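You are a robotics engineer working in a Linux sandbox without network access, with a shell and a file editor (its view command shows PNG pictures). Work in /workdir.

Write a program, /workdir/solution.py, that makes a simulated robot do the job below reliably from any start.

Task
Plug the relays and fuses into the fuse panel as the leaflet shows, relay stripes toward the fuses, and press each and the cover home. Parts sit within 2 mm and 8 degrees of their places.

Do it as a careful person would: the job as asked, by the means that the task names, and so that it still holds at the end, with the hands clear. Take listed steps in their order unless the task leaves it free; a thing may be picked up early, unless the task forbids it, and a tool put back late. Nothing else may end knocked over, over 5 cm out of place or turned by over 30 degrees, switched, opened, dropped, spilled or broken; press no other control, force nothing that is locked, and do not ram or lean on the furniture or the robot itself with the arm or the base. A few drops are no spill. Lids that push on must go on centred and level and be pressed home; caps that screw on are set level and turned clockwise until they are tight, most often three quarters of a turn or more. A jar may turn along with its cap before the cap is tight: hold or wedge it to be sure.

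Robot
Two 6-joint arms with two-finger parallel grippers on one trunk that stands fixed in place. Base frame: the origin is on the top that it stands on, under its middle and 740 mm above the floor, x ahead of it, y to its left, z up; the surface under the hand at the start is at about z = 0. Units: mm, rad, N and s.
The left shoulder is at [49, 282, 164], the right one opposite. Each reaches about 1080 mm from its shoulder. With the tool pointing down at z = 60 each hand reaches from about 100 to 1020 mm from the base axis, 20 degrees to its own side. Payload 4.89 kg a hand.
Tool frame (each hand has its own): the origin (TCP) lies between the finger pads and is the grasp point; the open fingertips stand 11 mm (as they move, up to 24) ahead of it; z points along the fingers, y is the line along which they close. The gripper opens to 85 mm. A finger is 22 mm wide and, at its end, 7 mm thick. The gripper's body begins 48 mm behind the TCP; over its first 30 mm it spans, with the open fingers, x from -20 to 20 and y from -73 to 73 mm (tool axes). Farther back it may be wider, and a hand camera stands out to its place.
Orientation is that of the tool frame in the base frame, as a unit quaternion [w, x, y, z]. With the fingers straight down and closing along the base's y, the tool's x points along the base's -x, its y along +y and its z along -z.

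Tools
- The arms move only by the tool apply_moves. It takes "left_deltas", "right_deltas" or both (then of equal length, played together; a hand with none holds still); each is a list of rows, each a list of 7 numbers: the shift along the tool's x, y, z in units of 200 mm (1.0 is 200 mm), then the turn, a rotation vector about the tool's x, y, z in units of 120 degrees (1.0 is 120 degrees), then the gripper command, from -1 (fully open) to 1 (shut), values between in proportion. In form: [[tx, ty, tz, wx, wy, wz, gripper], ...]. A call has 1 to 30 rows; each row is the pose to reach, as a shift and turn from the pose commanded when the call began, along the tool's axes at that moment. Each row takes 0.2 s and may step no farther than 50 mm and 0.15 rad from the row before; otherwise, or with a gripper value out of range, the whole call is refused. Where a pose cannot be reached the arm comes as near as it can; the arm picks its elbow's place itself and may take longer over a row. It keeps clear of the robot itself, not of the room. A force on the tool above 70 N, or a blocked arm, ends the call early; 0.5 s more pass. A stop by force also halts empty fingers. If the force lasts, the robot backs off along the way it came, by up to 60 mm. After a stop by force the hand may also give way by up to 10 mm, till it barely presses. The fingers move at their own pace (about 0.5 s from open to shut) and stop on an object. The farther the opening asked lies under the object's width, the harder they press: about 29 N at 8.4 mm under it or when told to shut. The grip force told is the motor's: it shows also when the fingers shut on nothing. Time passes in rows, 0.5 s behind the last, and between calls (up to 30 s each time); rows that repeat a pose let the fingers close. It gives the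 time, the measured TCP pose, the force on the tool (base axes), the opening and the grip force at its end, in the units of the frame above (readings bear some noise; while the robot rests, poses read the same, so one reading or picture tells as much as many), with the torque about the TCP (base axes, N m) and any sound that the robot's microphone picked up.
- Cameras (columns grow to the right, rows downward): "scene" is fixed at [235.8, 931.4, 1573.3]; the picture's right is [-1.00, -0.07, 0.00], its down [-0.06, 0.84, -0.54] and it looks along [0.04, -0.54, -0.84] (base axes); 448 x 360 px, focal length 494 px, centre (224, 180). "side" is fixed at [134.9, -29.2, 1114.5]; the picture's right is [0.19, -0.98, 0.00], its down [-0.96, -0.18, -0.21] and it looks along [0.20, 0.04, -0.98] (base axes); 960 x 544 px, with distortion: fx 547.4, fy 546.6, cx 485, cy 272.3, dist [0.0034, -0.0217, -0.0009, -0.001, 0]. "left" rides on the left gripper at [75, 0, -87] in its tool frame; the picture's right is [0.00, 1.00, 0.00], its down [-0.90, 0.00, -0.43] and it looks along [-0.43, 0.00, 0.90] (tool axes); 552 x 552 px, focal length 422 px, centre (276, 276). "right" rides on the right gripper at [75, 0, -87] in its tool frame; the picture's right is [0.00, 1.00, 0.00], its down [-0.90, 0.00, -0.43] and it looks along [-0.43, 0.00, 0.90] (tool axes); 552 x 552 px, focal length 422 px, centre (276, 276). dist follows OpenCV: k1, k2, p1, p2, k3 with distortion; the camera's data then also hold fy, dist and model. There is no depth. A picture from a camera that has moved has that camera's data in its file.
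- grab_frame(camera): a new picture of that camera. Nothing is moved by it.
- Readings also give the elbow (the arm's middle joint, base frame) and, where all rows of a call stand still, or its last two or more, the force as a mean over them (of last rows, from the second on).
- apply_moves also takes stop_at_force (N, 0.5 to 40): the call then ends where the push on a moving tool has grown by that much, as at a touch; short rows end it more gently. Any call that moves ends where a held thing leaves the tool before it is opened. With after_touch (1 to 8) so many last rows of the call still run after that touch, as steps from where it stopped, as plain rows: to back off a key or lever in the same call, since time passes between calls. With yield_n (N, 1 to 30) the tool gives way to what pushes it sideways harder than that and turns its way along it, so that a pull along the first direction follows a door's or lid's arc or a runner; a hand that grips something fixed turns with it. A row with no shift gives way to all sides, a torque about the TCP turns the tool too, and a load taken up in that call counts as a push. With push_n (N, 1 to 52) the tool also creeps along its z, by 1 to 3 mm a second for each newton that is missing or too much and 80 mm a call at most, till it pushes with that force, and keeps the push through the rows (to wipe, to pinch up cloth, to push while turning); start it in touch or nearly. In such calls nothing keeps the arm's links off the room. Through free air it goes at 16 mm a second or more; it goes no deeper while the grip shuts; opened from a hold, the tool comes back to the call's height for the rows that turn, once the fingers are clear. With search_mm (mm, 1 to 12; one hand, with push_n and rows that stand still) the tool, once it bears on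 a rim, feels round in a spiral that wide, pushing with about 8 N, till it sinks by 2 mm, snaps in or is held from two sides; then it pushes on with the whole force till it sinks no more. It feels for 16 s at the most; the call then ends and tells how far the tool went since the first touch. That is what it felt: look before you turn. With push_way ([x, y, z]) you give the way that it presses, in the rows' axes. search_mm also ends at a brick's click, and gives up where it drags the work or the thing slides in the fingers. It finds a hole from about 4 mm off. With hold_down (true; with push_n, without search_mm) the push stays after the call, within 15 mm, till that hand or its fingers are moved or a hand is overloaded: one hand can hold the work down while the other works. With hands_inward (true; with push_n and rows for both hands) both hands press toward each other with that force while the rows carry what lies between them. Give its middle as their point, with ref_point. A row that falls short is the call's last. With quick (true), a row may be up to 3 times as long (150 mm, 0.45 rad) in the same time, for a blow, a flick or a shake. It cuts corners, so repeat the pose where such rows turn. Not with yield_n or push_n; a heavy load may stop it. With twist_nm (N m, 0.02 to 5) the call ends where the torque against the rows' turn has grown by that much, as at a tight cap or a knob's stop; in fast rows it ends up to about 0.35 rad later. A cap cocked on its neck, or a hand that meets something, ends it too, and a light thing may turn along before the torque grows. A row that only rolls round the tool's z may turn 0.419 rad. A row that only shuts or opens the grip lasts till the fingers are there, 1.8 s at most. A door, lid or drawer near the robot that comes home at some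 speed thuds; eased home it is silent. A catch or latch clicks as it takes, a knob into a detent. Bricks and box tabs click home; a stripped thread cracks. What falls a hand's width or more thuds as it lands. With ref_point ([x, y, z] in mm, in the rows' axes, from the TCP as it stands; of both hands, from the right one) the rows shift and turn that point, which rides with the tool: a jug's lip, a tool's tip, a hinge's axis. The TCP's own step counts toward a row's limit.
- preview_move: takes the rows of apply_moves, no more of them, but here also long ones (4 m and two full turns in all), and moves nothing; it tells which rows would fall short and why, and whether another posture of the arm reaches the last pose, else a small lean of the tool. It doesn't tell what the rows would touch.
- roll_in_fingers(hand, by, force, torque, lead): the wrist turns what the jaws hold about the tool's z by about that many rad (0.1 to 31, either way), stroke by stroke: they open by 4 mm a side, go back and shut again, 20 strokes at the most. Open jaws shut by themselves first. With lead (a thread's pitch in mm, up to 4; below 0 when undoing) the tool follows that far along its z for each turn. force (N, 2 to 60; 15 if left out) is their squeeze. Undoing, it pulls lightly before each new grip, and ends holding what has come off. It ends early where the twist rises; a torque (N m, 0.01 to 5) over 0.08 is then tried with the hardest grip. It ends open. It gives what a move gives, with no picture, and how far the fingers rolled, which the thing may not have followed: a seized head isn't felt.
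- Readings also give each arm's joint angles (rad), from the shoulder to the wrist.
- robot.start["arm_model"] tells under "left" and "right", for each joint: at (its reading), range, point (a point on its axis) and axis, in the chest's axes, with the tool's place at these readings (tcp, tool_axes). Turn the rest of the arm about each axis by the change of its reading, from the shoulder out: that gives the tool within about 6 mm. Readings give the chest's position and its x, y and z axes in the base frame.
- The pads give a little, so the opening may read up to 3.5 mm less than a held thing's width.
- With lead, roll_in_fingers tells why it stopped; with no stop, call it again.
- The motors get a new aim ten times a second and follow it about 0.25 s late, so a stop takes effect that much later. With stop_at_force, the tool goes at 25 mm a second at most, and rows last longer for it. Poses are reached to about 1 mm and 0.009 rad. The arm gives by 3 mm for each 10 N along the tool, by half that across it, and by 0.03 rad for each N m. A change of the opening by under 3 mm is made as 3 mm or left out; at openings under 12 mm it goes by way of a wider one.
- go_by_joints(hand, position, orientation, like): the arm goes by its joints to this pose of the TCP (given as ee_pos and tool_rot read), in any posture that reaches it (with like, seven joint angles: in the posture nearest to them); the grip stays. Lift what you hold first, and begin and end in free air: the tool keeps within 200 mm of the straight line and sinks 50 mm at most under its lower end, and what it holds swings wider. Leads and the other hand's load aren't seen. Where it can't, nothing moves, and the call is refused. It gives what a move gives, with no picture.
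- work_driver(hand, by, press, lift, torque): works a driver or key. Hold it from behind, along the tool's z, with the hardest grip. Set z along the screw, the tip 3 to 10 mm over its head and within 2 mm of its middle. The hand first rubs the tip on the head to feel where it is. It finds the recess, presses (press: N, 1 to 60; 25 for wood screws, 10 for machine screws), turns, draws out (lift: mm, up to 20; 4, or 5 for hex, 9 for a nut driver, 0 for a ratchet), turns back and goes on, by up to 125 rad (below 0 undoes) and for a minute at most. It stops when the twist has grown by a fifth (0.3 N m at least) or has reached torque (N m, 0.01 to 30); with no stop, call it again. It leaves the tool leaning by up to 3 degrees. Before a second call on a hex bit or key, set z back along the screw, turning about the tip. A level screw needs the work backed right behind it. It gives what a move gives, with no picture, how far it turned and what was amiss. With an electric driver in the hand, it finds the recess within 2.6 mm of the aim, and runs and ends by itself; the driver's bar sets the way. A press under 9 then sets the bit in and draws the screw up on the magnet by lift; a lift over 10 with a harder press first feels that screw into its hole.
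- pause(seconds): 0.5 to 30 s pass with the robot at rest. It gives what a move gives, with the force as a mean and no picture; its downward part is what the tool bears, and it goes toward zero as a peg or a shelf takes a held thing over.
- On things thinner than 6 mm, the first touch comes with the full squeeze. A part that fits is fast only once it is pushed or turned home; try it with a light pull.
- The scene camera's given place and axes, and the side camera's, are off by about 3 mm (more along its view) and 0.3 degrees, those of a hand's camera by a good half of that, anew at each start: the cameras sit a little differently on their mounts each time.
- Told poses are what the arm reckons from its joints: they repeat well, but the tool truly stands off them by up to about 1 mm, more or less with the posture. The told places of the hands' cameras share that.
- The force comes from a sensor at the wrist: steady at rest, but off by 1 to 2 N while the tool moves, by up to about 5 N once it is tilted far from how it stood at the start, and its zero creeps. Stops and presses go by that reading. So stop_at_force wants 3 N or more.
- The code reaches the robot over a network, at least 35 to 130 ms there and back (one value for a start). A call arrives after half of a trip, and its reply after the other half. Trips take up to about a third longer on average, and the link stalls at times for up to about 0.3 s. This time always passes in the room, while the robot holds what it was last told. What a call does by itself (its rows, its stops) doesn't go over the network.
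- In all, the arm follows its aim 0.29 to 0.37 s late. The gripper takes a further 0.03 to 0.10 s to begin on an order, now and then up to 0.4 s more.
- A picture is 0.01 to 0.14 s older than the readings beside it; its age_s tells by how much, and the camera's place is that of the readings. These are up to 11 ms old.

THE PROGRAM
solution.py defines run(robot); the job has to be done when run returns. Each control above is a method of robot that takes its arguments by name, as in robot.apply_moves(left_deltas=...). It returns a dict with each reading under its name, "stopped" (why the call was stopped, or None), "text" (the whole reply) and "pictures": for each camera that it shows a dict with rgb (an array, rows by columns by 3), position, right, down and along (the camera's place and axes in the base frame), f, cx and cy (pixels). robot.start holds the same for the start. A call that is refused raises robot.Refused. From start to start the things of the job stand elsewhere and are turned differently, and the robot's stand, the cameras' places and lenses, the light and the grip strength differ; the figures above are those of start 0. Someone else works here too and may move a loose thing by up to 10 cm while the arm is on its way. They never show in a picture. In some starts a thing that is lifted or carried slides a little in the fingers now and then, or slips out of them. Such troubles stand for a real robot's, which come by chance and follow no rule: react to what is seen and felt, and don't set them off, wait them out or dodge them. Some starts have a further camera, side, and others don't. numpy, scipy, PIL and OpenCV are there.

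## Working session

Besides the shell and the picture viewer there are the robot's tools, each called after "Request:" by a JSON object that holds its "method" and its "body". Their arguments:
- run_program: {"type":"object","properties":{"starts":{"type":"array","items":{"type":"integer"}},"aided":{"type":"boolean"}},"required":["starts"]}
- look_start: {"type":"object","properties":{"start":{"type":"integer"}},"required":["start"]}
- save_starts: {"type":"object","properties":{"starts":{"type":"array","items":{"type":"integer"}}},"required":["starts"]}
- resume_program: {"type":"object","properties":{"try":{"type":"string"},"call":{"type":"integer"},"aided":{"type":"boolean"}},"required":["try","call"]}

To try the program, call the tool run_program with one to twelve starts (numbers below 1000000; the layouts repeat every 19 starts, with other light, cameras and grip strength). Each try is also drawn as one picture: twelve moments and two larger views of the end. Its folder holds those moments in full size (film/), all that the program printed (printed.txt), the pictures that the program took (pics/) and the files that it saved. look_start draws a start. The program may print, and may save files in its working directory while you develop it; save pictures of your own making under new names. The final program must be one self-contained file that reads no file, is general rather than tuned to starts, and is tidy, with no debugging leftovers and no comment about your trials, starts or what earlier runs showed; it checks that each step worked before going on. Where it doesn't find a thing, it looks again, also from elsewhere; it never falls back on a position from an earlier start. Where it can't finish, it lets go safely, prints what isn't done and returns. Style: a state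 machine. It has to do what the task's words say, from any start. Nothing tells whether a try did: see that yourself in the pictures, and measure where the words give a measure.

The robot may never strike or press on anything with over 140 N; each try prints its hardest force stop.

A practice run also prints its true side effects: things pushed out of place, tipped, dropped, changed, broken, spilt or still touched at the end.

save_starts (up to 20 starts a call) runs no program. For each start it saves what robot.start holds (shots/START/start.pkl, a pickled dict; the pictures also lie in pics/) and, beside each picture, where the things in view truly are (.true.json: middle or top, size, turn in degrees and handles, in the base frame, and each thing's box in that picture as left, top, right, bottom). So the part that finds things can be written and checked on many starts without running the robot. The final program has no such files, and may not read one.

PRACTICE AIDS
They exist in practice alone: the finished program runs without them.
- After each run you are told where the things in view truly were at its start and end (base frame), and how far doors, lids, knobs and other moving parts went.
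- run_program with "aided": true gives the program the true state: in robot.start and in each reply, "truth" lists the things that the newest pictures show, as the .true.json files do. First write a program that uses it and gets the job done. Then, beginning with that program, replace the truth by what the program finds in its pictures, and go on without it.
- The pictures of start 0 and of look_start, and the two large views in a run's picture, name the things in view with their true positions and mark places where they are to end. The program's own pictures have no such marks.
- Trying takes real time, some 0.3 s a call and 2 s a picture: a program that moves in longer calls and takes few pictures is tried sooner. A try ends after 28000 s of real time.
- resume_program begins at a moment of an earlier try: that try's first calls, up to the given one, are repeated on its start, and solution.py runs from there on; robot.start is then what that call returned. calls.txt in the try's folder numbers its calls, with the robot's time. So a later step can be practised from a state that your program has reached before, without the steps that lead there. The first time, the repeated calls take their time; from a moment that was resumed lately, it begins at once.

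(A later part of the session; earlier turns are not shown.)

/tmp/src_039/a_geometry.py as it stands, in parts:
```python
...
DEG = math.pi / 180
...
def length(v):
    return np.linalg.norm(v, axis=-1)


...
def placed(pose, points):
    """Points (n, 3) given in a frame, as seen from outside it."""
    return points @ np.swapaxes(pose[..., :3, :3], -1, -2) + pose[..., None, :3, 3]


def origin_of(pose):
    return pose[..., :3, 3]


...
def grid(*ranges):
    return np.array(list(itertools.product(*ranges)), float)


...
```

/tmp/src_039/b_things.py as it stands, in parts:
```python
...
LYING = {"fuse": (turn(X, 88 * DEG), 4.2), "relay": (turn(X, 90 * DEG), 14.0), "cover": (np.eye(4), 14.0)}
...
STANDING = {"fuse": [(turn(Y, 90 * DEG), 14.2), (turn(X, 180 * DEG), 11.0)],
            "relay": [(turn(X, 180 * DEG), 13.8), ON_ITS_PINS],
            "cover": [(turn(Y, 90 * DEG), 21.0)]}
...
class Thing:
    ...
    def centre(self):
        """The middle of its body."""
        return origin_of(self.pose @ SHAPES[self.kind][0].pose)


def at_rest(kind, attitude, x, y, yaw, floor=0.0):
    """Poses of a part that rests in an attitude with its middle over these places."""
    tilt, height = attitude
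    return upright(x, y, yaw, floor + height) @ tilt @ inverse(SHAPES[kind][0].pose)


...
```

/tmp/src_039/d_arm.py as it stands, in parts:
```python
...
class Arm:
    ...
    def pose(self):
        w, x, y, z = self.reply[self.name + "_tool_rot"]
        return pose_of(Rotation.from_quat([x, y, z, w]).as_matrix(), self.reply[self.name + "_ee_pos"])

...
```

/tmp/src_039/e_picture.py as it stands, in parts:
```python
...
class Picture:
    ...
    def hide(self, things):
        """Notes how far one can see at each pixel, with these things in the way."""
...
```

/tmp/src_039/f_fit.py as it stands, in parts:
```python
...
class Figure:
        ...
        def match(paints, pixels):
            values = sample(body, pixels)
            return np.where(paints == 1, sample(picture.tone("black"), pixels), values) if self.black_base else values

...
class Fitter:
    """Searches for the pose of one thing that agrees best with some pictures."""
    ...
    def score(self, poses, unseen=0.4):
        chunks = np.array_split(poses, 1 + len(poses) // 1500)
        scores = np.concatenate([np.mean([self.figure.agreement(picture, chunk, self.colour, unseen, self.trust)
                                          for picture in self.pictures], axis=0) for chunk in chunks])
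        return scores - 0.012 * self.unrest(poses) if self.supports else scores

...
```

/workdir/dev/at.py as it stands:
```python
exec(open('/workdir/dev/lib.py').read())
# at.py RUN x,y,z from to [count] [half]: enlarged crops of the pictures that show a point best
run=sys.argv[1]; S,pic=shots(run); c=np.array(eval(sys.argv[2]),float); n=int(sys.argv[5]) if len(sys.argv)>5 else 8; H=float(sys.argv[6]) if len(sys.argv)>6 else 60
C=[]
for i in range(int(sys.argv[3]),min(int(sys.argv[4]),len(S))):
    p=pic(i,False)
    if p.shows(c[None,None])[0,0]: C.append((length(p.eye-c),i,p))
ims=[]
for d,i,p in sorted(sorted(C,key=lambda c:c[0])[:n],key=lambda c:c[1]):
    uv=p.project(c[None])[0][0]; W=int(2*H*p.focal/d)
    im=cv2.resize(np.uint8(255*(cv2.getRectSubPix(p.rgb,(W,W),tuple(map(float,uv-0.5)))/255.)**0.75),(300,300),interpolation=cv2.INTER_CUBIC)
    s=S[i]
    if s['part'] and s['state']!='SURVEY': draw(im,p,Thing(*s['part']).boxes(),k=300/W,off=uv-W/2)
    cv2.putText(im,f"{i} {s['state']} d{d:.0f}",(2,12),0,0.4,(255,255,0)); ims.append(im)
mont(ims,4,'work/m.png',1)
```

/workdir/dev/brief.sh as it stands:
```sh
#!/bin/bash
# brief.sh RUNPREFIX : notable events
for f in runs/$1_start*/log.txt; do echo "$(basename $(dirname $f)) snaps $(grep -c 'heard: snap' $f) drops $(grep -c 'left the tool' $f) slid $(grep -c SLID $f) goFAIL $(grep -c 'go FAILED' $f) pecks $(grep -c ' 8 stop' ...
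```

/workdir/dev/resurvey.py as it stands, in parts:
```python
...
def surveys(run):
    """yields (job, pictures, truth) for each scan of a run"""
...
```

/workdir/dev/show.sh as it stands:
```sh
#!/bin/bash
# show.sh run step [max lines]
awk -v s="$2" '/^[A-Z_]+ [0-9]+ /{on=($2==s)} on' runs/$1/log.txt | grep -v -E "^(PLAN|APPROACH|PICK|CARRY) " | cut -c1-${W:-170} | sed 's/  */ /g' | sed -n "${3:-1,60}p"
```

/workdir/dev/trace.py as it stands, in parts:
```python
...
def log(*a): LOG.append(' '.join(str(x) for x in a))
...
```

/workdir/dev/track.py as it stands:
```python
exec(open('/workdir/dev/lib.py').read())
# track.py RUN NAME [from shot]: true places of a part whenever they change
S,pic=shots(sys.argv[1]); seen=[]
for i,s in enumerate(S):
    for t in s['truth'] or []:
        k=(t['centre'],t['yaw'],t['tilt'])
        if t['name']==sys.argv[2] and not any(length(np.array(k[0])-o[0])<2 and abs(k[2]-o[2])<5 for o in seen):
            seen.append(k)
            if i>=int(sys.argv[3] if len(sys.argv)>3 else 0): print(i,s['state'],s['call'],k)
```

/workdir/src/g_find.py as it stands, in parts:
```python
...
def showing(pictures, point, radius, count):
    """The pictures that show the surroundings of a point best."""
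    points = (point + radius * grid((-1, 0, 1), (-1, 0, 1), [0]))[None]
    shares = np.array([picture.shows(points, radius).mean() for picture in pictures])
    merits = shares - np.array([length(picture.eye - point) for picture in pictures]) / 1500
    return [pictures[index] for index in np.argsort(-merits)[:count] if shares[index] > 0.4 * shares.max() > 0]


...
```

Request:
{"method": "run_program", "body": {"starts": [236,237,238,239,240,241], "aided": true}}

```text
start 236: the program ran to its end; ended at 2950 s after 1237 calls; force stops 0; side effects: none; picture: runs/040_start236/film.png
truly, at the start (base frame, mm): black relay middle [186.0, 370.0, 14.0], turned 26.0 degrees; blue relay middle [337.0, 95.0, 14.0], turned -36.0 degrees; black relay middle [104.0, 314.0, 14.0], turned -117.0 degrees; white relay middle [91.0, -22.0, 14.0], turned 46.0 degrees; blue relay middle [353.0, 208.0, 14.0], turned -60.0 degrees; green fuse middle [378.0, -366.0, 4.0], turned -122.0 degrees; yellow fuse middle [218.0, -234.0, 4.0], turned -85.0 degrees; red fuse middle [65.0, -297.0, 4.0], turned -57.0 degrees; green fuse middle [395.0, -258.0, 4.0], turned 79.0 degrees; orange fuse middle [86.0, -193.0, 4.0], turned 38.0 degrees; blue fuse middle [234.0, -513.0, 4.0], turned -34.0 degrees; yellow fuse middle [316.0, -304.0, 4.0], turned -59.0 degrees; orange fuse middle [299.0, -145.0, 4.0], turned -102.0 degrees; fuse cover middle [370.0, -63.0, 14.0], turned 84.0 degrees; leaflet middle [539.0, -60.0, 133.0], turned -90.0 degrees
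truly, at the end (base frame, mm): black relay middle [254.0, -60.0, 34.0], turned -90.0 degrees; blue relay middle [254.0, -12.0, 34.0], turned -90.0 degrees; black relay middle [254.0, 36.0, 34.0], turned -90.0 degrees; white relay middle [194.0, -131.0, 45.0], turned -85.0 degrees; blue relay middle [254.0, -156.0, 34.0], turned -90.0 degrees; green fuse middle [378.0, -366.0, 4.0], turned -122.0 degrees; yellow fuse middle [218.0, -234.0, 4.0], turned -85.0 degrees; red fuse middle [65.0, -297.0, 4.0], turned -57.0 degrees; green fuse middle [395.0, -258.0, 4.0], turned 79.0 degrees; orange fuse middle [86.0, -193.0, 4.0], turned 38.0 degrees; blue fuse middle [234.0, -513.0, 4.0], turned -34.0 degrees; yellow fuse middle [316.0, -304.0, 4.0], turned -59.0 degrees; orange fuse middle [303.0, -221.0, 4.0], turned -151.0 degrees; fuse cover middle [370.0, -63.0, 14.0], turned 84.0 degrees
Not done: white relay, yellow fuse, yellow fuse, green fuse, green fuse, orange fuse, orange fuse, red fuse, blue fuse, cover
S lDlFlFlip lip lSlip lDlDlSlDlDlDlDlFlip lSlSlSllSlSlSlSlSlSlSlS t2950 r4642

start 237: the program ran to its end; ended at 3130 s after 1489 calls; force stops 0; side effects: none; picture: runs/040_start237/film.png
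truly, at the start (base frame, mm): black relay middle [254.0, 46.0, 14.0], turned -164.0 degrees; blue relay middle [475.0, 262.0, 14.0], turned -60.0 degrees; black relay middle [512.0, 354.0, 14.0], turned 120.0 degrees; white relay middle [390.0, 359.0, 14.0], turned -27.0 degrees; blue relay middle [270.0, 163.0, 14.0], turned 65.0 degrees; green fuse middle [497.0, -21.0, 4.0], turned 83.0 degrees; yellow fuse middle [514.0, -94.0, 4.0], turned -140.0 degrees; red fuse middle [464.0, -357.0, 4.0], turned 10.0 degrees; green fuse middle [600.0, -95.0, 4.0], turned 42.0 degrees; orange fuse middle [378.0, -378.0, 4.0], turned 151.0 degrees; blue fuse middle [523.0, -233.0, 4.0], turned 154.0 degrees; yellow fuse middle [188.0, -211.0, 4.0], turned -34.0 degrees; orange fuse middle [538.0, -169.0, 4.0], turned -150.0 degrees; fuse cover middle [139.0, -40.0, 14.0], turned 106.0 degrees; leaflet middle [663.0, 161.0, 133.0], turned -91.0 degrees; fuse block middle [370.0, -235.0, 11.0], turned -90.0 degrees
truly, at the end (base frame, mm): black relay middle [404.0, 40.0, 34.0], turned -90.0 degrees; blue relay middle [404.0, 88.0, 34.0], turned -90.0 degrees; black relay middle [404.0, 136.0, 34.0], turned -90.0 degrees; white relay middle [404.0, -8.0, 34.0], turned -90.0 degrees; blue relay middle [404.0, -56.0, 34.0], turned -90.0 degrees; green fuse middle [340.0, 135.0, 31.0], turned 90.0 degrees; yellow fuse middle [340.0, 108.0, 31.0], turned -90.0 degrees; red fuse middle [464.0, -357.0, 4.0], turned 10.0 degrees; green fuse middle [340.0, 54.0, 31.0], turned -90.0 degrees; orange fuse middle [373.0, 29.0, 30.0], turned -54.0 degrees; blue fuse middle [523.0, -233.0, 4.0], turned 154.0 degrees; yellow fuse middle [340.0, -27.0, 31.0], turned -90.0 degrees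; orange fuse middle [340.0, 27.0, 31.0], turned -90.0 degrees; fuse cover middle [139.0, -40.0, 14.0], turned 106.0 degrees
Not done: orange fuse, red fuse, blue fuse, cover
S lip lip lSlip lip lSlFlip lFlip lFlip lSlFlip lSlFlip lip lSlDlSlSlSlSlSlSlSlSlSlS t3130 r2637

start 238: the program ran to its end; ended at 6287 s after 2491 calls; force stops 1, the hardest at 70 N; side effects: none; picture: runs/040_start238/film.png
truly, at the start (base frame, mm): black relay middle [486.0, 313.0, 14.0], turned -37.0 degrees; blue relay middle [271.0, 291.0, 14.0], turned 151.0 degrees; black relay middle [406.0, 224.0, 14.0], turned 131.0 degrees; white relay middle [262.0, 376.0, 14.0], turned -168.0 degrees; blue relay middle [283.0, 439.0, 14.0], turned -133.0 degrees; green fuse middle [260.0, -215.0, 4.0], turned 163.0 degrees; yellow fuse middle [486.0, -178.0, 4.0], turned 137.0 degrees; red fuse middle [199.0, -23.0, 4.0], turned -7.0 degrees; green fuse middle [518.0, -318.0, 4.0], turned -13.0 degrees; orange fuse middle [349.0, -108.0, 8.0], turned -117.0 degrees; blue fuse middle [555.0, -167.0, 4.0], turned -147.0 degrees; yellow fuse middle [447.0, -118.0, 4.0], turned 141.0 degrees; orange fuse middle [544.0, -376.0, 4.0], turned 162.0 degrees; fuse cover middle [522.0, 74.0, 14.0], turned 76.0 degrees; fuse block middle [370.0, -235.0, 11.0], turned -90.0 degrees; relay block middle [377.0, 335.0, 11.0], turned -90.0 degrees
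truly, at the end (base frame, mm): black relay middle [404.0, 40.0, 34.0], turned -89.0 degrees; blue relay middle [404.0, -56.0, 34.0], turned -90.0 degrees; black relay middle [404.0, 136.0, 34.0], turned -89.0 degrees; white relay middle [404.0, -8.0, 34.0], turned -90.0 degrees; blue relay middle [404.0, 88.0, 34.0], turned -90.0 degrees; green fuse middle [340.0, 135.0, 31.0], turned -90.0 degrees; yellow fuse middle [340.0, -28.0, 31.0], turned -90.0 degrees; red fuse middle [340.0, 81.0, 31.0], turned -90.0 degrees; green fuse middle [340.0, 53.0, 31.0], turned 90.0 degrees; orange fuse middle [340.0, -55.0, 31.0], turned -90.0 degrees; blue fuse middle [372.0, 28.0, 30.0], turned -92.0 degrees; yellow fuse middle [340.0, 107.0, 31.0], turned -90.0 degrees; orange fuse middle [340.0, 27.0, 31.0], turned -90.0 degrees; fuse cover middle [522.0, 74.0, 14.0], turned 76.0 degrees
Not done: blue fuse, cover
S lFlip lip lFlSlip lFlip lFlSlip lip lip lSlFlip lSlFlip lSlFlip llSlDlDlSlDlDlDlDlDlDlDlSlFlip lFlSlDlDlDlDlDlDllDlDlFlip lFlSlFlSllDlDlDlDlDlDlDlDlDlDlDlDlDlDlDlDlDlDlDlDlDlDlDlDl t6287 r5765

start 239: the program ran to its end; ended at 4955 s after 2283 calls; force stops 0; side effects: none; picture: runs/040_start239/film.png
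truly, at the start (base frame, mm): black relay middle [248.0, 279.0, 14.0], turned 33.0 degrees; blue relay middle [426.0, 383.0, 14.0], turned 17.0 degrees; black relay middle [457.0, 90.0, 14.0], turned 140.0 degrees; white relay middle [242.0, 370.0, 14.0], turned 174.0 degrees; blue relay middle [497.0, 382.0, 14.0], turned -120.0 degrees; green fuse middle [542.0, -60.0, 4.0], turned -176.0 degrees; yellow fuse middle [253.0, -102.0, 4.0], turned 56.0 degrees; red fuse middle [465.0, -214.0, 4.0], turned 119.0 degrees; green fuse middle [215.0, 14.0, 4.0], turned 131.0 degrees; orange fuse middle [236.0, -162.0, 4.0], turned 44.0 degrees; blue fuse middle [630.0, -240.0, 4.0], turned 43.0 degrees; yellow fuse middle [470.0, -253.0, 4.0], turned 144.0 degrees; orange fuse middle [239.0, -317.0, 4.0], turned 25.0 degrees; fuse cover middle [537.0, 206.0, 14.0], turned 82.0 degrees; relay block middle [387.0, 278.0, 11.0], turned -89.0 degrees; leaflet middle [689.0, 40.0, 133.0], turned -90.0 degrees
truly, at the end (base frame, mm): black relay middle [404.0, 40.0, 34.0], turned -89.0 degrees; blue relay middle [404.0, 88.0, 34.0], turned -90.0 degrees; black relay middle [404.0, 136.0, 34.0], turned -91.0 degrees; white relay middle [404.0, -8.0, 34.0], turned -90.0 degrees; blue relay middle [404.0, -56.0, 34.0], turned -90.0 degrees; green fuse middle [340.0, 135.0, 31.0], turned 90.0 degrees; yellow fuse middle [340.0, -28.0, 31.0], turned -90.0 degrees; red fuse middle [340.0, 80.0, 31.0], turned -90.0 degrees; green fuse middle [340.0, 53.0, 31.0], turned -90.0 degrees; orange fuse middle [339.0, 27.0, 32.0], turned 90.0 degrees; blue fuse middle [240.0, 29.0, 16.0], turned 90.0 degrees; yellow fuse middle [340.0, 107.0, 31.0], turned -90.0 degrees; orange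 fuse middle [340.0, -54.0, 31.0], turned -90.0 degrees; fuse cover middle [537.0, 206.0, 14.0], turned 82.0 degrees
Not done: blue fuse, cover
S lSlSlip lip llSlip lip lFlSlFlip lip lFlip lFlSlFlip lSlSlFlip lFlSlFlSlFlSlip lDlDlip lSlFlip lSlDlDlDlDlDlDlDlDlDlDlFlSlFlFlFlFlFlFlFlFlFlFlFlFlFlFlFlFlFl t4954 r4139

start 240: the program ran to its end; ended at 5028 s after 2361 calls; force stops 0; side effects: none; picture: runs/040_start240/film.png
truly, at the start (base frame, mm): black relay middle [209.0, 154.0, 14.0], turned -179.0 degrees; blue relay middle [291.0, 403.0, 14.0], turned -76.0 degrees; black relay middle [361.0, 207.0, 14.0], turned 105.0 degrees; white relay middle [120.0, 258.0, 14.0], turned 159.0 degrees; blue relay middle [109.0, 144.0, 14.0], turned -34.0 degrees; green fuse middle [345.0, -69.0, 4.0], turned -92.0 degrees; yellow fuse middle [283.0, -169.0, 4.0], turned -94.0 degrees; red fuse middle [-11.0, -193.0, 4.0], turned 72.0 degrees; green fuse middle [88.0, -144.0, 4.0], turned 13.0 degrees; orange fuse middle [339.0, -144.0, 4.0], turned 68.0 degrees; blue fuse middle [70.0, -297.0, 4.0], turned 150.0 degrees; yellow fuse middle [361.0, 18.0, 4.0], turned 125.0 degrees; orange fuse middle [220.0, -428.0, 4.0], turned 61.0 degrees; fuse cover middle [366.0, -350.0, 14.0], turned 112.0 degrees; leaflet middle [542.0, -26.0, 133.0], turned -90.0 degrees
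truly, at the end (base frame, mm): black relay middle [254.0, 86.0, 34.0], turned -90.0 degrees; blue relay middle [254.0, 38.0, 34.0], turned -90.0 degrees; black relay middle [254.0, -10.0, 34.0], turned -90.0 degrees; white relay middle [254.0, -58.0, 34.0], turned -90.0 degrees; blue relay middle [254.0, -106.0, 34.0], turned -90.0 degrees; green fuse middle [190.0, 4.0, 31.0], turned -90.0 degrees; yellow fuse middle [190.0, -77.0, 31.0], turned 90.0 degrees; red fuse middle [190.0, 31.0, 31.0], turned 90.0 degrees; green fuse middle [190.0, 85.0, 31.0], turned -90.0 degrees; orange fuse middle [190.0, -23.0, 31.0], turned -90.0 degrees; blue fuse middle [360.0, 0.0, 16.0], turned 90.0 degrees; yellow fuse middle [189.0, 58.0, 32.0], turned 90.0 degrees; orange fuse middle [190.0, -104.0, 31.0], turned 90.0 degrees; fuse cover middle [366.0, -350.0, 14.0], turned 112.0 degrees
Not done: blue fuse, cover
S lFlFlFlip lFlFlip lip lip lFlllFlip lip lFlip lFlSlFlip lSlSlip lFlSlDlFlFlip llFlFlSlSlFlip lFlSllDlDlDlDlDlDlFlip lDlDlDlFlSlDlFlSlFlFlFlFlFlFlFlFlFlFlFlFlFlFlFlFlFlFlFlFl t5028 r4163

start 241: the program ran to its end; ended at 4245 s after 2063 calls; force stops 0; side effects: none; picture: runs/040_start241/film.png
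truly, at the start (base frame, mm): black relay middle [241.0, 229.0, 14.0], turned -177.0 degrees; blue relay middle [428.0, 575.0, 14.0], turned 121.0 degrees; black relay middle [271.0, 366.0, 14.0], turned 36.0 degrees; white relay middle [471.0, 358.0, 29.0], turned 141.0 degrees; blue relay middle [259.0, 146.0, 14.0], turned -94.0 degrees; green fuse middle [215.0, -15.0, 4.0], turned 98.0 degrees; yellow fuse middle [483.0, -196.0, 4.0], turned 2.0 degrees; red fuse middle [212.0, 90.0, 4.0], turned 72.0 degrees; green fuse middle [314.0, -20.0, 4.0], turned -175.0 degrees; orange fuse middle [515.0, -21.0, 4.0], turned 138.0 degrees; blue fuse middle [477.0, -144.0, 4.0], turned -55.0 degrees; yellow fuse middle [456.0, 83.0, 4.0], turned 160.0 degrees; orange fuse middle [449.0, -264.0, 4.0], turned 51.0 degrees; fuse cover middle [528.0, 174.0, 14.0], turned -79.0 degrees; leaflet middle [695.0, 80.0, 133.0], turned -91.0 degrees; fuse block middle [370.0, -135.0, 11.0], turned -90.0 degrees
truly, at the end (base frame, mm): black relay middle [404.0, 236.0, 34.0], turned -89.0 degrees; blue relay middle [404.0, 188.0, 34.0], turned -90.0 degrees; black relay middle [404.0, 140.0, 34.0], turned -90.0 degrees; white relay middle [404.0, 92.0, 34.0], turned -90.0 degrees; blue relay middle [404.0, 44.0, 34.0], turned -90.0 degrees; green fuse middle [340.0, 153.0, 31.0], turned -90.0 degrees; yellow fuse middle [340.0, 73.0, 31.0], turned -90.0 degrees; red fuse middle [340.0, 181.0, 31.0], turned 90.0 degrees; green fuse middle [340.0, 235.0, 31.0], turned 90.0 degrees; orange fuse middle [340.0, 45.0, 31.0], turned -90.0 degrees; blue fuse middle [240.0, 29.0, 16.0], turned -90.0 degrees; yellow fuse middle [340.0, 207.0, 32.0], turned -90.0 degrees; orange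 fuse middle [340.0, 127.0, 31.0], turned -90.0 degrees; fuse cover middle [528.0, 174.0, 14.0], turned -79.0 degrees
Not done: blue fuse, cover
S lFlFlip lip lSlip lip lSlDlFlip lip lip lFlSlDlDlFlip lFlSlFlip lSlFlip lip lSlDlDlSlFlip lFlSlFlSlFlFlFlFlFlFlFlFlFlFlFlFlFlFlFlFlFlFlFlFlFlFlFlFlFlFl t4245 r3474
```

```bash
cd /workdir; export OMP_NUM_THREADS=1; dev/brief.sh 040 3; python3 dev/track.py 040_start236 "white relay"; grep -n -E "^SURVEY|stock|INDUCED" runs/040_start236/log.txt | tail -24 | sed -E "s/stock.*(\('white relay[^)]*\)).*/\1/" | cut -c1-100 | tr '\n' ' '; grep -E "examine.*\[(18|19|20)[0-9]\.[0-9 ] +-1[23]" runs/040_start236/log.txt | sed 's/  */ /g'
```

```text
040_start236 snaps 4 drops 0 slid 0 goFAIL 2 pecks 8
 wrong colour
040_start237 snaps 10 drops 0 slid 0 goFAIL 1 pecks 19
040_start238 snaps 12 drops 0 slid 0 goFAIL 0 pecks 28
 #1979 l [375.1 43.1 54.2] F [ 0.6 -0.1 6. ] gap 22.6 stopped in row 1 (left hand): the force on the tool passed its limit at 70 N (the readings are from after the stop);
040_start239 snaps 12 drops 4 slid 2 goFAIL 6 pecks 27
040_start240 snaps 12 drops 2 slid 2 goFAIL 13 pecks 23
040_start241 snaps 12 drops 0 slid 0 goFAIL 2 pecks 24
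0 FIND_PANEL 9 ([91.0, -22.0, 14.0], 46.0, 90)
131 SURVEY 620 ([194.0, -131.0, 45.0], -85.0, 180)
135:SURVEY 3  #396 t883 r696 136:    ('white relay', 94, -16) 222:    INDUCED drop at [206. -98. 109.] 223:SURVEY 4  #617 t1478 r1290 254:    ('white relay', 179, -89) 260:SURVEY 4  #678 t1616 r1771 291:    ('white relay', 217, -169) 296:SURVEY 4  #735 t1752 r2241 327:    ('white relay', 250, -126) 336:SURVEY 4  #803 t1918 r2800 337:    ('white relay', 170, -144) 343:SURVEY 4  #865 t2050 r2916 344:    ('white relay', 193, -130) 350:SURVEY 4  #924 t2178 r3022 381:    ('white relay', 186, -168) 387:SURVEY 4  #990 t2342 r3429 418:    ('white relay', 222, -2) 424:SURVEY 4  #1049 t2479 r3752 455:    ('white relay', 254, -96) 461:SURVEY 4  #1108 t2628 r4073 492:    ('white relay', 239, -100) 498:SURVEY 4  #1170 t2779 r4352 529:    ('white relay', 170, -3) 535:SURVEY 4  #1232 t2929 r4636  examine pic 144 [180.3 -12.1 49.3] z [-1. 10. 2.] ev 0.43 False
```

```bash
cd /workdir; export OMP_NUM_THREADS=1; sed -n 343,349p runs/040_start236/log.txt | cut -c1-120; python3 dev/at.py 040_start236 194,-131,45 130 215 12 60
```

```text
SURVEY 4  #865 t2050 r2916
    stock 18 [('relay block', 178, 221), ('fuse block', 219, -334), ('orange fuse', 307, -218), ('blue fuse', 228, -509)
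LOCATE 4 ('relay', 'white') #909 t2125 r2965
    examine pic 218 [ 196.3 -129.9   41.9] z [  2.  -0. -10.] ev 0.68 False
    examine pic 219 [ 194.5 -129.7   39.8] z [ -0.   0. -10.] ev 0.53 False
    examine pic 220 [ 194.6 -129.5   39.8] z [ -0.   0. -10.] ev 0.52 False
    examine pic 221 [ 194.5 -129.4   39.8] z [ -0.   0. -10.] ev 0.50 False
```

View /workdir/work/m.png

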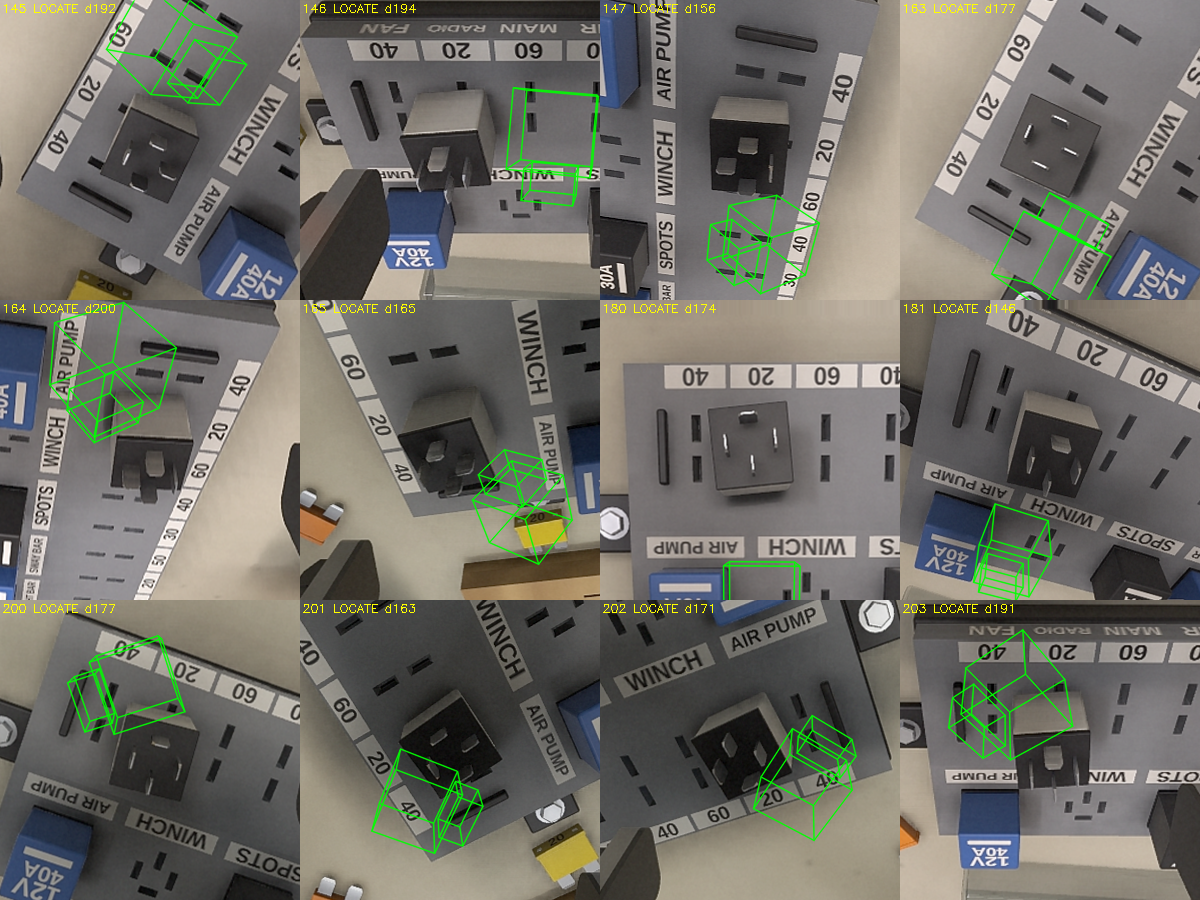

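```bash
cd /workdir; export OMP_NUM_THREADS=1; for r in 040_start236 038_start235; do awk '/^LOCATE 4/{on=1; printf "\n"} /^SURVEY/{on=0} on&&/examine/{printf "%s ", $(NF-1)}' runs/$r/log.txt | tr '\n' '|'; echo; done
cat > /tmp/t1.py <<'E'
exec(open('/workdir/dev/resurvey.py').read().split("if __name__")[0])
run=sys.argv[1]; first=int(sys.argv[2])
for g,job,P,loose in surveys(run):
    if g[0]<first: continue
    T=[t for t in loose if t.name=='white relay']
    panel=job.fixed[0]
    for p in P: p.hide(job.fixed)
    t0=time.time(); kind,colour='relay','white'
    pics=showing(P,origin_of(panel.pose),80,4)
    f=Fitter(kind,colour,pics)
    x,y,yaw=grid(range(-52,47,4),range(-112,113,4),np.arange(0,90,15)*DEG).T
    poses=np.concatenate([panel.pose@at_rest(kind,a,x,y,yaw) for a in STANDING[kind]]+[panel.pose@at_rest(kind,LYING[kind],x,y,yaw+k*np.pi/2) for k in range(4)])
    sc=f.score(poses); C=placed(poses,f.pivot[None])[:,0]; out=[]
    for k in range(5):
        i=sc.argmax(); d=length(C[i,:2]-T[0].centre[:2]) if T else -1; out.append('%.2f%s'%(sc[i],'*' if d<8 else '')); sc[length(C[:,:2]-C[i,:2])<15]=0
    print(g[0],len(pics),len(poses),'%.0fs'%(time.time()-t0),*out,flush=True)
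E
(python3 /tmp/t1.py 038_start235 98 > /tmp/a.txt 2>&1 &) ; python3 /tmp/t1.py 040_start236 130; sleep 5; cat /tmp/a.txt
```

```text
|0.68 0.64 |0.57 0.50 0.46 0.40 |0.54 0.44 0.23 |0.53 0.44 0.39 0.41 |0.51 0.35 |0.51 0.42 0.39 0.39 |0.68 0.53 0.52 0.50 |0.60 0.44 0.41 0.36 |0.48 0.42 0.33 0.30 |0.57 0.41 0.37 0.37 |0.54 0.43 0.43 0.40 |0.62 0.47 0.36 0.41 
|0.70 0.62 |0.33 0.29 |0.56 0.42 0.31 0.36 |0.43 |0.54 0.49 0.31 0.34 |0.46 0.37 0.40 0.26 |0.52 0.38 0.36 0.32 |0.47 0.33 0.24 |0.52 0.40 0.38 0.35 |0.54 0.41 0.36 0.30 |0.47 0.34 0.43 0.44 |0.41 0.37 0.30 
131 4 51300 10s 0.44 0.42 0.42 0.40 0.40
149 4 51300 9s 0.42* 0.42 0.42 0.42 0.42
166 4 51300 9s 0.42 0.42 0.42 0.41 0.41
186 4 51300 9s 0.45* 0.44 0.42 0.42 0.42
204 4 51300 9s 0.46* 0.42 0.42 0.42 0.41
222 4 51300 10s 0.44 0.41 0.41* 0.40 0.39
240 4 51300 10s 0.44 0.44 0.43* 0.41 0.41
258 4 51300 10s 0.43 0.42 0.42* 0.42 0.42
276 4 51300 9s 0.43 0.42 0.41 0.41 0.41
294 4 51300 9s 0.41 0.40 0.40 0.39 0.39*
99 4 51300 9s 0.41 0.41 0.40 0.40 0.39
115 4 51300 9s 0.42 0.40 0.40 0.40 0.40
133 4 51300 9s 0.45 0.41 0.41 0.41 0.40
152 4 51300 9s 0.43 0.41 0.41 0.41 0.40
170 4 51300 9s 0.40 0.39 0.39 0.38 0.38
188 4 51300 9s 0.40 0.39* 0.39 0.38 0.38
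205 4 51300 9s 0.43 0.42 0.41 0.41 0.41
223 4 51300 10s 0.43 0.43 0.42 0.42 0.42
241 4 51300 9s 0.43 0.43 0.42 0.42 0.41
259 4 51300 9s 0.42 0.40 0.40 0.39 0.39
```

```bash
cd /workdir; export OMP_NUM_THREADS=1; python3 - <<'E'
import glob,re,numpy as np
for f in sorted(glob.glob('/workdir/runs/0[234]*_start*/log.txt')):
    L=open(f).read().splitlines(); out=[]
    m=next((re.search(r"plug.*to \[(.*?)\]",l) for l in L if ' plug ' in l),None)
    if not m or L[0][:5]!='START': continue
    c=np.array(m[1].split(),float)[:2]-(34,96)
    name=None;st=None
    for i,l in enumerate(L):
        m=re.match(r"LOCATE \d+ \('(\w+)', '(\w*)'\)",l)
        if m: name=(m[2]+' '+m[1]).strip()
        m=re.match(r"([A-Z_]+) \d+ .*t(\d+)",l)
        if m: st=m[1]
        if ' move ' in l: mv=l.split()[2]
        m='left the tool' in l and re.search(r"\[(.*?)\]",l)
        if m:
            p=np.array(m[1].split(),float)
            s=next((x for x in L[i:] if x.startswith('    stock')),'')
            cs=[np.array([float(a),float(b)]) for a,b in re.findall(r"\('%s', (-?\d+), (-?\d+)\)"%name,s)]
            q=min(cs,key=lambda q:np.hypot(*(q-p[:2]))) if cs else None
            on=lambda q:q is not None and abs(q[0]-c[0])<62 and abs(q[1]-c[1])<124
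            out.append(f"{name.split()[-1][0]}:{st[:2]}/{mv[0]} z{p[2]:.0f}{'O' if on(p) else ''}{'*ON*' if on(q) else ''}")
    if out: print(f.split('/')[-2],*out,sep=' | ')
E
```

```text
021_start206 | f:PI/p z66
022_start208 | f:CA/p z111 | c:PI/p z64
022_start210 | r:CA/p z94 | f:CA/p z119 | f:CA/p z101*ON*
022_start214 | r:CA/f z75 | f:CA/p z135O*ON* | f:CA/f z101O*ON* | f:CA/p z120
022_start216 | f:CA/p z101
025_start218 | f:CA/p z114
025_start220 | r:PI/p z66 | f:CA/p z145O
025_start222 | f:CA/p z115O*ON*
025_start223 | f:CA/p z103O
037_start225 | r:CA/p z88 | f:CA/p z155O*ON*
037_start228 | f:CA/p z112O | f:CA/f z85
037_start229 | f:CA/p z99 | f:CA/p z95 | f:CA/p z111O
038_start231 | r:CA/f z67 | r:CA/f z78 | f:CA/p z92 | f:CA/p z415 | f:PI/p z66
038_start233 | f:CA/f z96 | f:CA/f z91 | f:CA/p z106 | f:CA/f z65
038_start234 | f:CA/p z225
040_start239 | r:CA/f z73 | f:CA/p z88 | f:CA/p z89 | f:CA/p z72
040_start240 | f:CA/f z70 | f:PI/f z67
```

```bash
cd /workdir; export OMP_NUM_THREADS=1; dev/show.sh 040_start237 10 1,34 | cut -c1-150; python3 dev/track.py 040_start237 "orange fuse" 150; N=$(grep -A40 "INDUCED" runs/040_start237/log.txt | tail -40 | grep -m1 -o "pic [0-9]*" | cut -d' ' -f2); python3 dev/at.py 040_start237 373,29,30 $N 400 8 60
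```

```text
LOCATE 10 ('fuse', 'orange') #847 t1662 r1036
 examine pic 173 [ 383. -380.7 4.2] z [ 9. -5. 0.] ev 0.83 True
 examine pic 174 [ 383.2 -380.3 4.2] z [ 9. -5. 0.] ev 0.83 True
 move right plug lean 48 open 45.1 w 29.1 merit 1.98 to [339.7 -54. 48. ]
 refit pic 175 [ 0.5 -0.4 0. ] 0.4deg ev 0.85
 INDUCED drop at [379. 33. 119.]
SURVEY 10 #869 t1704 r1058
 stock 18 [('fuse block', 369, -234), ('relay block', 305, 374), ('blue fuse', 528, -235), ('red fuse', 458, -357), ('orange fuse', 368, 38), ('cover'
LOCATE 10 ('fuse', 'orange') #914 t1763 r1106
 examine pic 191 [367.8 39.9 30.2] z [ 6. -8. 0.] ev 0.83 False
 examine pic 192 [367.5 39.8 30.2] z [-6. 8. 0.] ev 0.79 False
 examine pic 193 [367.7 39.7 30.2] z [-6. 8. 0.] ev 0.77 False
 examine pic 194 [367.7 39.7 30.2] z [-6. 8. 0.] ev 0.74 False
 move left drag lean 0 open 0.0 w 0.0 merit 0.00 to [368.1 29.7 30.6]
 refit pic 195 [ 0.3 -0.1 0. ] 0.0deg ev 0.79
DRAG 10 #937 t1855 r1188
 #939 l [367.5 39.6 58.6] F [-0.5 -0.8 1.3] gap 0.0 3.5 stop 
 #940 l [374.7 20.9 57.8] F [-0.7 0.3 3.6] gap 0.0 12 
LOCATE 10 ('fuse', 'orange') #941 t1863 r1192
 examine pic 196 [370. 34.3 30.2] z [ 6. -8. 0.] ev 0.83 False
 examine pic 197 [369.6 34.5 30.2] z [-6. 8. 0.] ev 0.74 False
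 examine pic 198 [369.7 34.2 30.2] z [-6. 8. 0.] ev 0.72 False
 examine pic 199 [369.6 34.4 30.2] z [-6. 8. 0.] ev 0.72 False
SURVEY 10 #956 t1906 r1257
 stock 18 [('relay block', 305, 373), ('fuse block', 369, -234), ('blue fuse', 527, -235), ('red fuse', 457, -357), ('orange fuse', 369, 33), ('cover'
LOCATE 10 ('fuse', 'orange') #1002 t1997 r1307
 examine pic 214 [369.7 34.3 30.2] z [-6. 8. 0.] ev 0.82 False
 examine pic 215 [369.7 34.3 30.2] z [-6. 8. 0.] ev 0.71 False
 examine pic 216 [370.1 34.2 30.2] z [-6. 8. 0.] ev 0.72 False
 examine pic 217 [369.9 34.3 30.2] z [-6. 8. 0.] ev 0.71 False
SURVEY 10 #1015 t2044 r1414
 stock 18 [('relay block', 305, 374), ('fuse block', 369, -234), ('blue fuse', 527, -235), ('red fuse', 458, -357), ('orange fuse', 369, 33), ('cover'
LOCATE 10 ('fuse', 'orange') #1060 t2131 r1475
 examine pic 232 [369.7 33.5 30.2] z [ 6. -8. 0.] ev 0.78 False
171 CARRY 832 ([340.0, 27.0, 70.0], -90.0, 1)
172 PRESS 844 ([340.0, 27.0, 36.0], -90.0, 1)
173 LOCATE 850 ([340.0, 27.0, 31.0], -90.0, 0)
177 SURVEY 872 ([371.0, 34.0, 30.0], -52.0, 88)
196 LOCATE 944 ([373.0, 29.0, 30.0], -54.0, 88)
```

View /workdir/work/m.png

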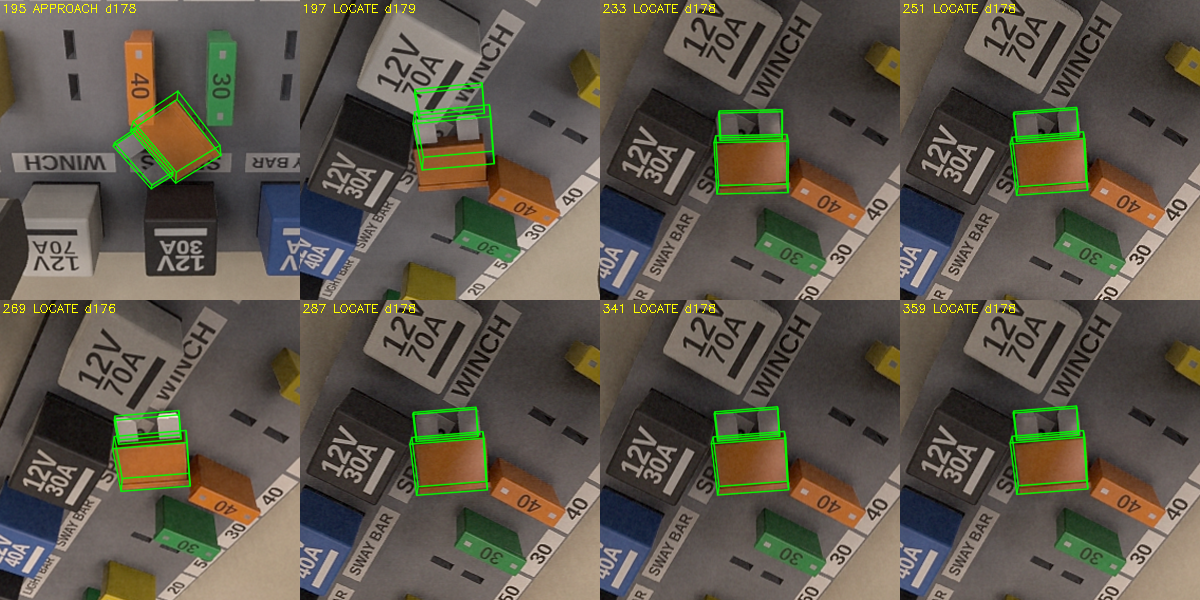

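```bash
cd /workdir; export OMP_NUM_THREADS=1; grep -n -B14 -A14 "passed its limit" runs/040_start238/log.txt | sed 's/  */ /g' | cut -c1-170 | grep -v -E "^[0-9]+-(PLAN|APPROACH)"; python3 dev/track.py 040_start238 "blue fuse"; dev/show.sh 040_start238 12 1,400 | grep -E "move|stop" | tail -32 | cut -c1-110 | head -16
```

```text
687-CARRY 12 #1906 t4229 r3859
688- INDUCED drop at [354. 64. 123.]
689-SURVEY 12 #1911 t4238 r3863
690- stock 18 [('fuse block', 369, -234), ('relay block', 378, 335), ('blue fuse', 375, 42), ('cover', 523, 74)]
691-LOCATE 12 ('fuse', 'blue') #1960 t4318 r3906
692- examine pic 424 [375.8 43.9 30.2] z [-1. 10. 0.] ev 0.80 False
693- examine pic 425 [375.8 44. 30.2] z [-1. 10. 0.] ev 0.74 False
694- examine pic 426 [375.9 43.9 30.2] z [-1. 10. 0.] ev 0.72 False
695- examine pic 427 [375.9 43.9 30.2] z [-1. 10. 0.] ev 0.71 False
697- move left fetch lean 2 open 60.0 w 33.0 merit 0.59 to [240. 41. 4.6]
699- refit pic 428 [0.4 0.1 0. ] 2.0deg ev 0.85
700-PICK 12 #1976 t4372 r3961
701: #1979 l [375.1 43.1 54.2] F [ 0.6 -0.1 6. ] gap 22.6 stopped in row 1 (left hand): the force on the tool passed its limit at 70 N (the readings are from after the st
702-LOCATE 12 ('fuse', 'blue') #1981 t4380 r3964
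703- examine pic 429 [373.3 44.2 30.2] z [-1. 10. 0.] ev 0.85 False
704- examine pic 430 [373.3 44.3 30.2] z [-1. 10. 0.] ev 0.78 False
705- examine pic 431 [373. 44.1 30.2] z [-1. 10. 0.] ev 0.75 False
706- examine pic 432 [373.6 44. 30.2] z [-0. 10. 0.] ev 0.73 False
708- move left drag lean 0 open 0.0 w 0.0 merit 0.00 to [370. 35.2 30.6]
710- refit pic 433 [-1.8 -0.4 0. ] 0.6deg ev 0.81
711-DRAG 12 #1998 t4449 r4045
712- #2000 l [372.9 43.7 58.6] F [ 1.5 -1.4 2. ] gap 0.0 3.5 stop 
713- #2001 l [371.3 33.2 58.3] F [ 1.6 -2.4 0.3] gap 0.0 12 stop 
714-LOCATE 12 ('fuse', 'blue') #2002 t4456 r4049
715- examine pic 434 [373.2 40.7 30.2] z [-1. 10. 0.] ev 0.85 False
0 FIND_PANEL 9 ([555.0, -167.0, 4.0], -147.0, 88)
383 LOCATE 1797 ([506.0, -155.0, 4.0], -120.0, 88)
387 SURVEY 1820 ([331.0, 71.0, 50.0], -90.0, 82)
406 LOCATE 1892 ([240.0, 96.0, 4.0], -90.0, 88)
410 SURVEY 1917 ([375.0, 37.0, 30.0], -88.0, 88)
429 LOCATE 1984 ([373.0, 37.0, 30.0], -87.0, 88)
434 LOCATE 2005 ([373.0, 34.0, 30.0], -86.0, 88)
439 LOCATE 2025 ([373.0, 25.0, 30.0], -87.0, 88)
444 LOCATE 2047 ([374.0, 21.0, 30.0], -87.0, 88)
449 LOCATE 2067 ([372.0, 31.0, 30.0], -88.0, 88)
464 LOCATE 2130 ([372.0, 29.0, 30.0], -90.0, 88)
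474 LOCATE 2171 ([372.0, 21.0, 30.0], -90.0, 88)
489 LOCATE 2234 ([374.0, 19.0, 30.0], -90.0, 88)
514 LOCATE 2338 ([371.0, 27.0, 30.0], -92.0, 88)
524 LOCATE 2381 ([370.0, 32.0, 30.0], -92.0, 88)
534 LOCATE 2423 ([371.0, 23.0, 30.0], -92.0, 88)
539 LOCATE 2444 ([369.0, 38.0, 30.0], -93.0, 88)
 move left drag lean 0 open 0.0 w 0.0 merit 0.00 to [370.5 55.8 30.6]
 #2251 l [374.4 25. 58.6] F [ 0.9 -2. 1.5] gap 0.0 3.5 stop 
 #2252 l [373.7 32. 59.3] F [ 1.1 -1. 1.1] gap 0.0 12 stop 
 move left drag lean 0 open 0.0 w 0.0 merit 0.00 to [367.8 59.8 30.6]
 #2271 l [375.1 30. 58.5] F [ 0.9 -1.7 2.3] gap 0.0 3.5 stop 
 #2272 l [372.2 38. 59.3] F [ 0.8 -1.4 1.4] gap 0.0 12 stop 
 move left drag lean 0 open 0.0 w 0.0 merit 0.00 to [372.2 26.6 30.6]
 #2291 l [373. 35.7 58.8] F [ 0.6 -1.4 1.6] gap 0.0 3.5 stop 
 #2292 l [372.1 29.5 58.4] F [ 1.1 -1.5 2.7] gap 0.0 12 stop 
 move left drag lean 0 open 0.0 w 0.0 merit 0.00 to [369.8 25.3 30.6]
 #2311 l [373.8 34.3 58.5] F [ 0.6 -1.1 1.4] gap 0.0 3.5 stop 
 move left drag lean 0 open 0.0 w 0.0 merit 0.00 to [369.8 56.5 30.6]
 #2333 l [373.8 25.8 58.7] F [ 0.7 -1.5 1.9] gap 0.0 3.5 stop 
 #2334 l [372.3 37.1 59.3] F [ 0.6 -1.2 1.6] gap 0.0 12 stop 
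 move left drag lean 0 open 0.0 w 0.0 merit 0.00 to [368.7 24.6 30.6]
 #2354 l [372.2 33.1 59.2] F [ 0.8 -1.6 1.8] gap 0.0 3.5 stop 
```

```bash
cd /workdir; python3 - <<'E'
import glob,re,numpy as np
for f in sorted(glob.glob('/workdir/runs/040_start*/log.txt')):
    L=open(f).read().splitlines(); out=[]
    for i,l in enumerate(L):
        if l.startswith('DRAG'):
            mv=next(x for x in L[i::-1] if ' move ' in x); ex=next(x for x in L[i::-1] if 'examine' in x)
            P=lambda s:np.array(re.search(r"\[(.*?)\]",s)[1].split(),float)
            if '#' in L[i+1][:8] and '#' in L[i+2][:8]:
                a,b=P(L[i+1]),P(L[i+2]); nx=next((x for x in L[i:] if 'examine' in x),ex)
                out.append('z%.0f:%.0f>%.0f%s'%(P(ex)[2],np.hypot(*(b-a)[:2]),np.hypot(*(P(nx)-P(ex))[:2]),'S' if 'stop' in L[i+2] else ''))
    print(f.split('/')[-2],*out)
E
```

```text
040_start236 z14:59>59 z14:20>20 z14:19>19 z14:20>20 z14:20>19 z14:19>19 z14:100>99
040_start237 z30:20>6
040_start238 z37:35>3 z37:35>8 z37:35>9 z37:20>5 z37:35>28 z41:34>3 z40:35>3 z40:35>6 z40:20>22 z30:4>4S z30:20>10 z30:8>7S z30:19>10 z30:7>1S z30:100>65 z30:20>7 z30:20>10 z30:11>3S z30:20>10 z30:11>4S z30:19>11 z30:20>5 z30:20>6 z30:10>8S z30:5>3S z30:20>5 z30:20>9 z30:16>6S z30:20>6 z30:7>5S z30:9>6S z30:6>2S z30:21>8 z30:11>7S z30:20>7 z30:20>12 z30:20>6 z30:9>3S z30:21>15 z30:14>5S z30:15>0S
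040_start239 z14:60>59 z14:60>33 z41:35>5 z30:2>3S z30:18>10S z30:19>8S z30:4>3S z30:8>4S z30:13>7S z30:20>7 z30:19>8 z30:14>4S
040_start240 z37:20>4 z30:6>8S z30:18>15S z30:36>7 z30:20>2 z30:20>2 z30:20>4 z4:20>6 z4:19>19 z4:59>60 z30:25>49S
040_start241 z40:35>17 z30:20>4 z30:36>9 z41:21>4 z30:4>2S
```

```bash
cd /workdir; python3 - <<'E'
import glob,re,numpy as np
P=lambda s:np.array(re.search(r"\[(.*?)\]",s)[1].split(),float)
for f in sorted(glob.glob('/workdir/runs/040_start*/log.txt')):
    L=open(f).read().splitlines(); out=[]
    for i,l in enumerate(L):
        if ' move ' in l and 'drag' not in l:
            ex=next(x for x in L[i::-1] if 'examine' in x); w=re.search(r' w ([\d.]+)',l)[1]
            if P(ex)[2]<26: continue
            st=[]
            for x in L[i+2:]:
                if x[:1].isupper():
                    st.append(x[:2])
                    if x[:2] in('LO','SU','PL','SE'): break
                elif 'INDUCED' in x: st.append('ind')
            out.append('z%.0f/w%s/l%s:%s'%(P(ex)[2],w[:-2],re.search(r'lean (\d+)',l)[1],''.join(st)))
    print(f.split('/')[-2],*out)
E
dev/show.sh 040_start238 10 1,70 | grep -E "examine|move|stop" | awk '!/examine/ || ++n%4==0' | cut -c1-110 | head -24
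```

```text
040_start236
040_start237 z40/w28/l50:PICAPL z40/w28/l0:PICASE z30/w29/l2:PICASE z30/w29/l3:PICASE
040_start238 z50/w28/l3:PICAPL z40/w28/l45:PICAPL z44/w29/l42:PICASE z30/w33/l2:PICASE z30/w33/l2:PICASE z30/w29/l8:PICASE z50/w29/l9:PICASE z30/w33/l2:PILO
040_start239 z40/w28/l50:PICAPL z40/w28/l0:PICASE z30/w29/l2:PICASE z56/w29/l15:PICASE z30/w29/l3:PICASE z30/w29/l2:PICASE
040_start240 z55/w29/l3:PICASE z37/w8/l5:PICASU z37/w29/l5:PICASE z30/w33/l2:PILO z30/w29/l2:PICASE z37/w8/l15:PICASE
040_start241 z50/w28/l8:PICAPL z35/w28/l0:PICAindSU z40/w28/l0:PICASE z30/w29/l8:PICASE z30/w29/l8:PICASE z30/w29/l2:PICASE z30/w29/l2:PICASE z30/w33/l2:PICASE z37/w8/l10:PICASE
 move left plug lean 24 open 45.1 w 29.1 merit 1.67 to [340.7 -53.9 48. ]
 examine pic 205 [ 379.7 -117.4 8. ] z [ 0. -10. -0.] ev 0.81 True
 move left plug lean 42 open 45.1 w 29.1 merit 2.08 to [340.7 -53.9 48. ]
 examine pic 225 [348.6 122.7 37. ] z [ -0. -0. -10.] ev 0.69 False
 move right drag lean 0 open 0.0 w 0.0 merit 0.00 to [336.6 89.9 26. ]
 #1085 r [348.3 122.7 81.8] F [-0.8 0.5 1.1] gap 0.0 3.5 stop 
 examine pic 230 [347.3 123.6 37. ] z [ 0. 0. -10.] ev 0.67 False
 move right drag lean 0 open 0.0 w 0.0 merit 0.00 to [341.2 89.2 26. ]
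 #1112 r [346.7 123.7 82. ] F [-0.7 0.5 1.2] gap 0.0 3.5 stop 
 examine pic 247 [340.2 27. 38.3] z [ 0. 0. 10.] ev 0.75 False
 examine pic 251 [347.5 125.5 37. ] z [ -0. -0. -10.] ev 0.67 False
 move left drag lean 0 open 0.0 w 0.0 merit 0.00 to [341.5 91. 26. ]
 #1190 l [347.7 125.3 82.7] F [ 0.7 -0.5 1.9] gap 0.0 3.5 stop 
 examine pic 256 [347. 121.3 36.6] z [-0. -4. 9.] ev 0.65 False
 move right drag lean 18 open 0.0 w 0.0 merit 0.00 to [359.8 101.2 46.6]
 #1214 r [349.8 120.3 80.1] F [-1.2 -0.5 0.7] gap 0.0 3.5 stop 
 examine pic 261 [346.5 121.7 36.8] z [-0. -6. 8.] ev 0.66 False
 move left drag lean 36 open 0.0 w 0.0 merit 0.00 to [313.7 103.6 45.9]
 #1239 l [345.2 128. 71.9] F [-1.3 0.5 2.3] gap 0.0 3.5 stop 
```

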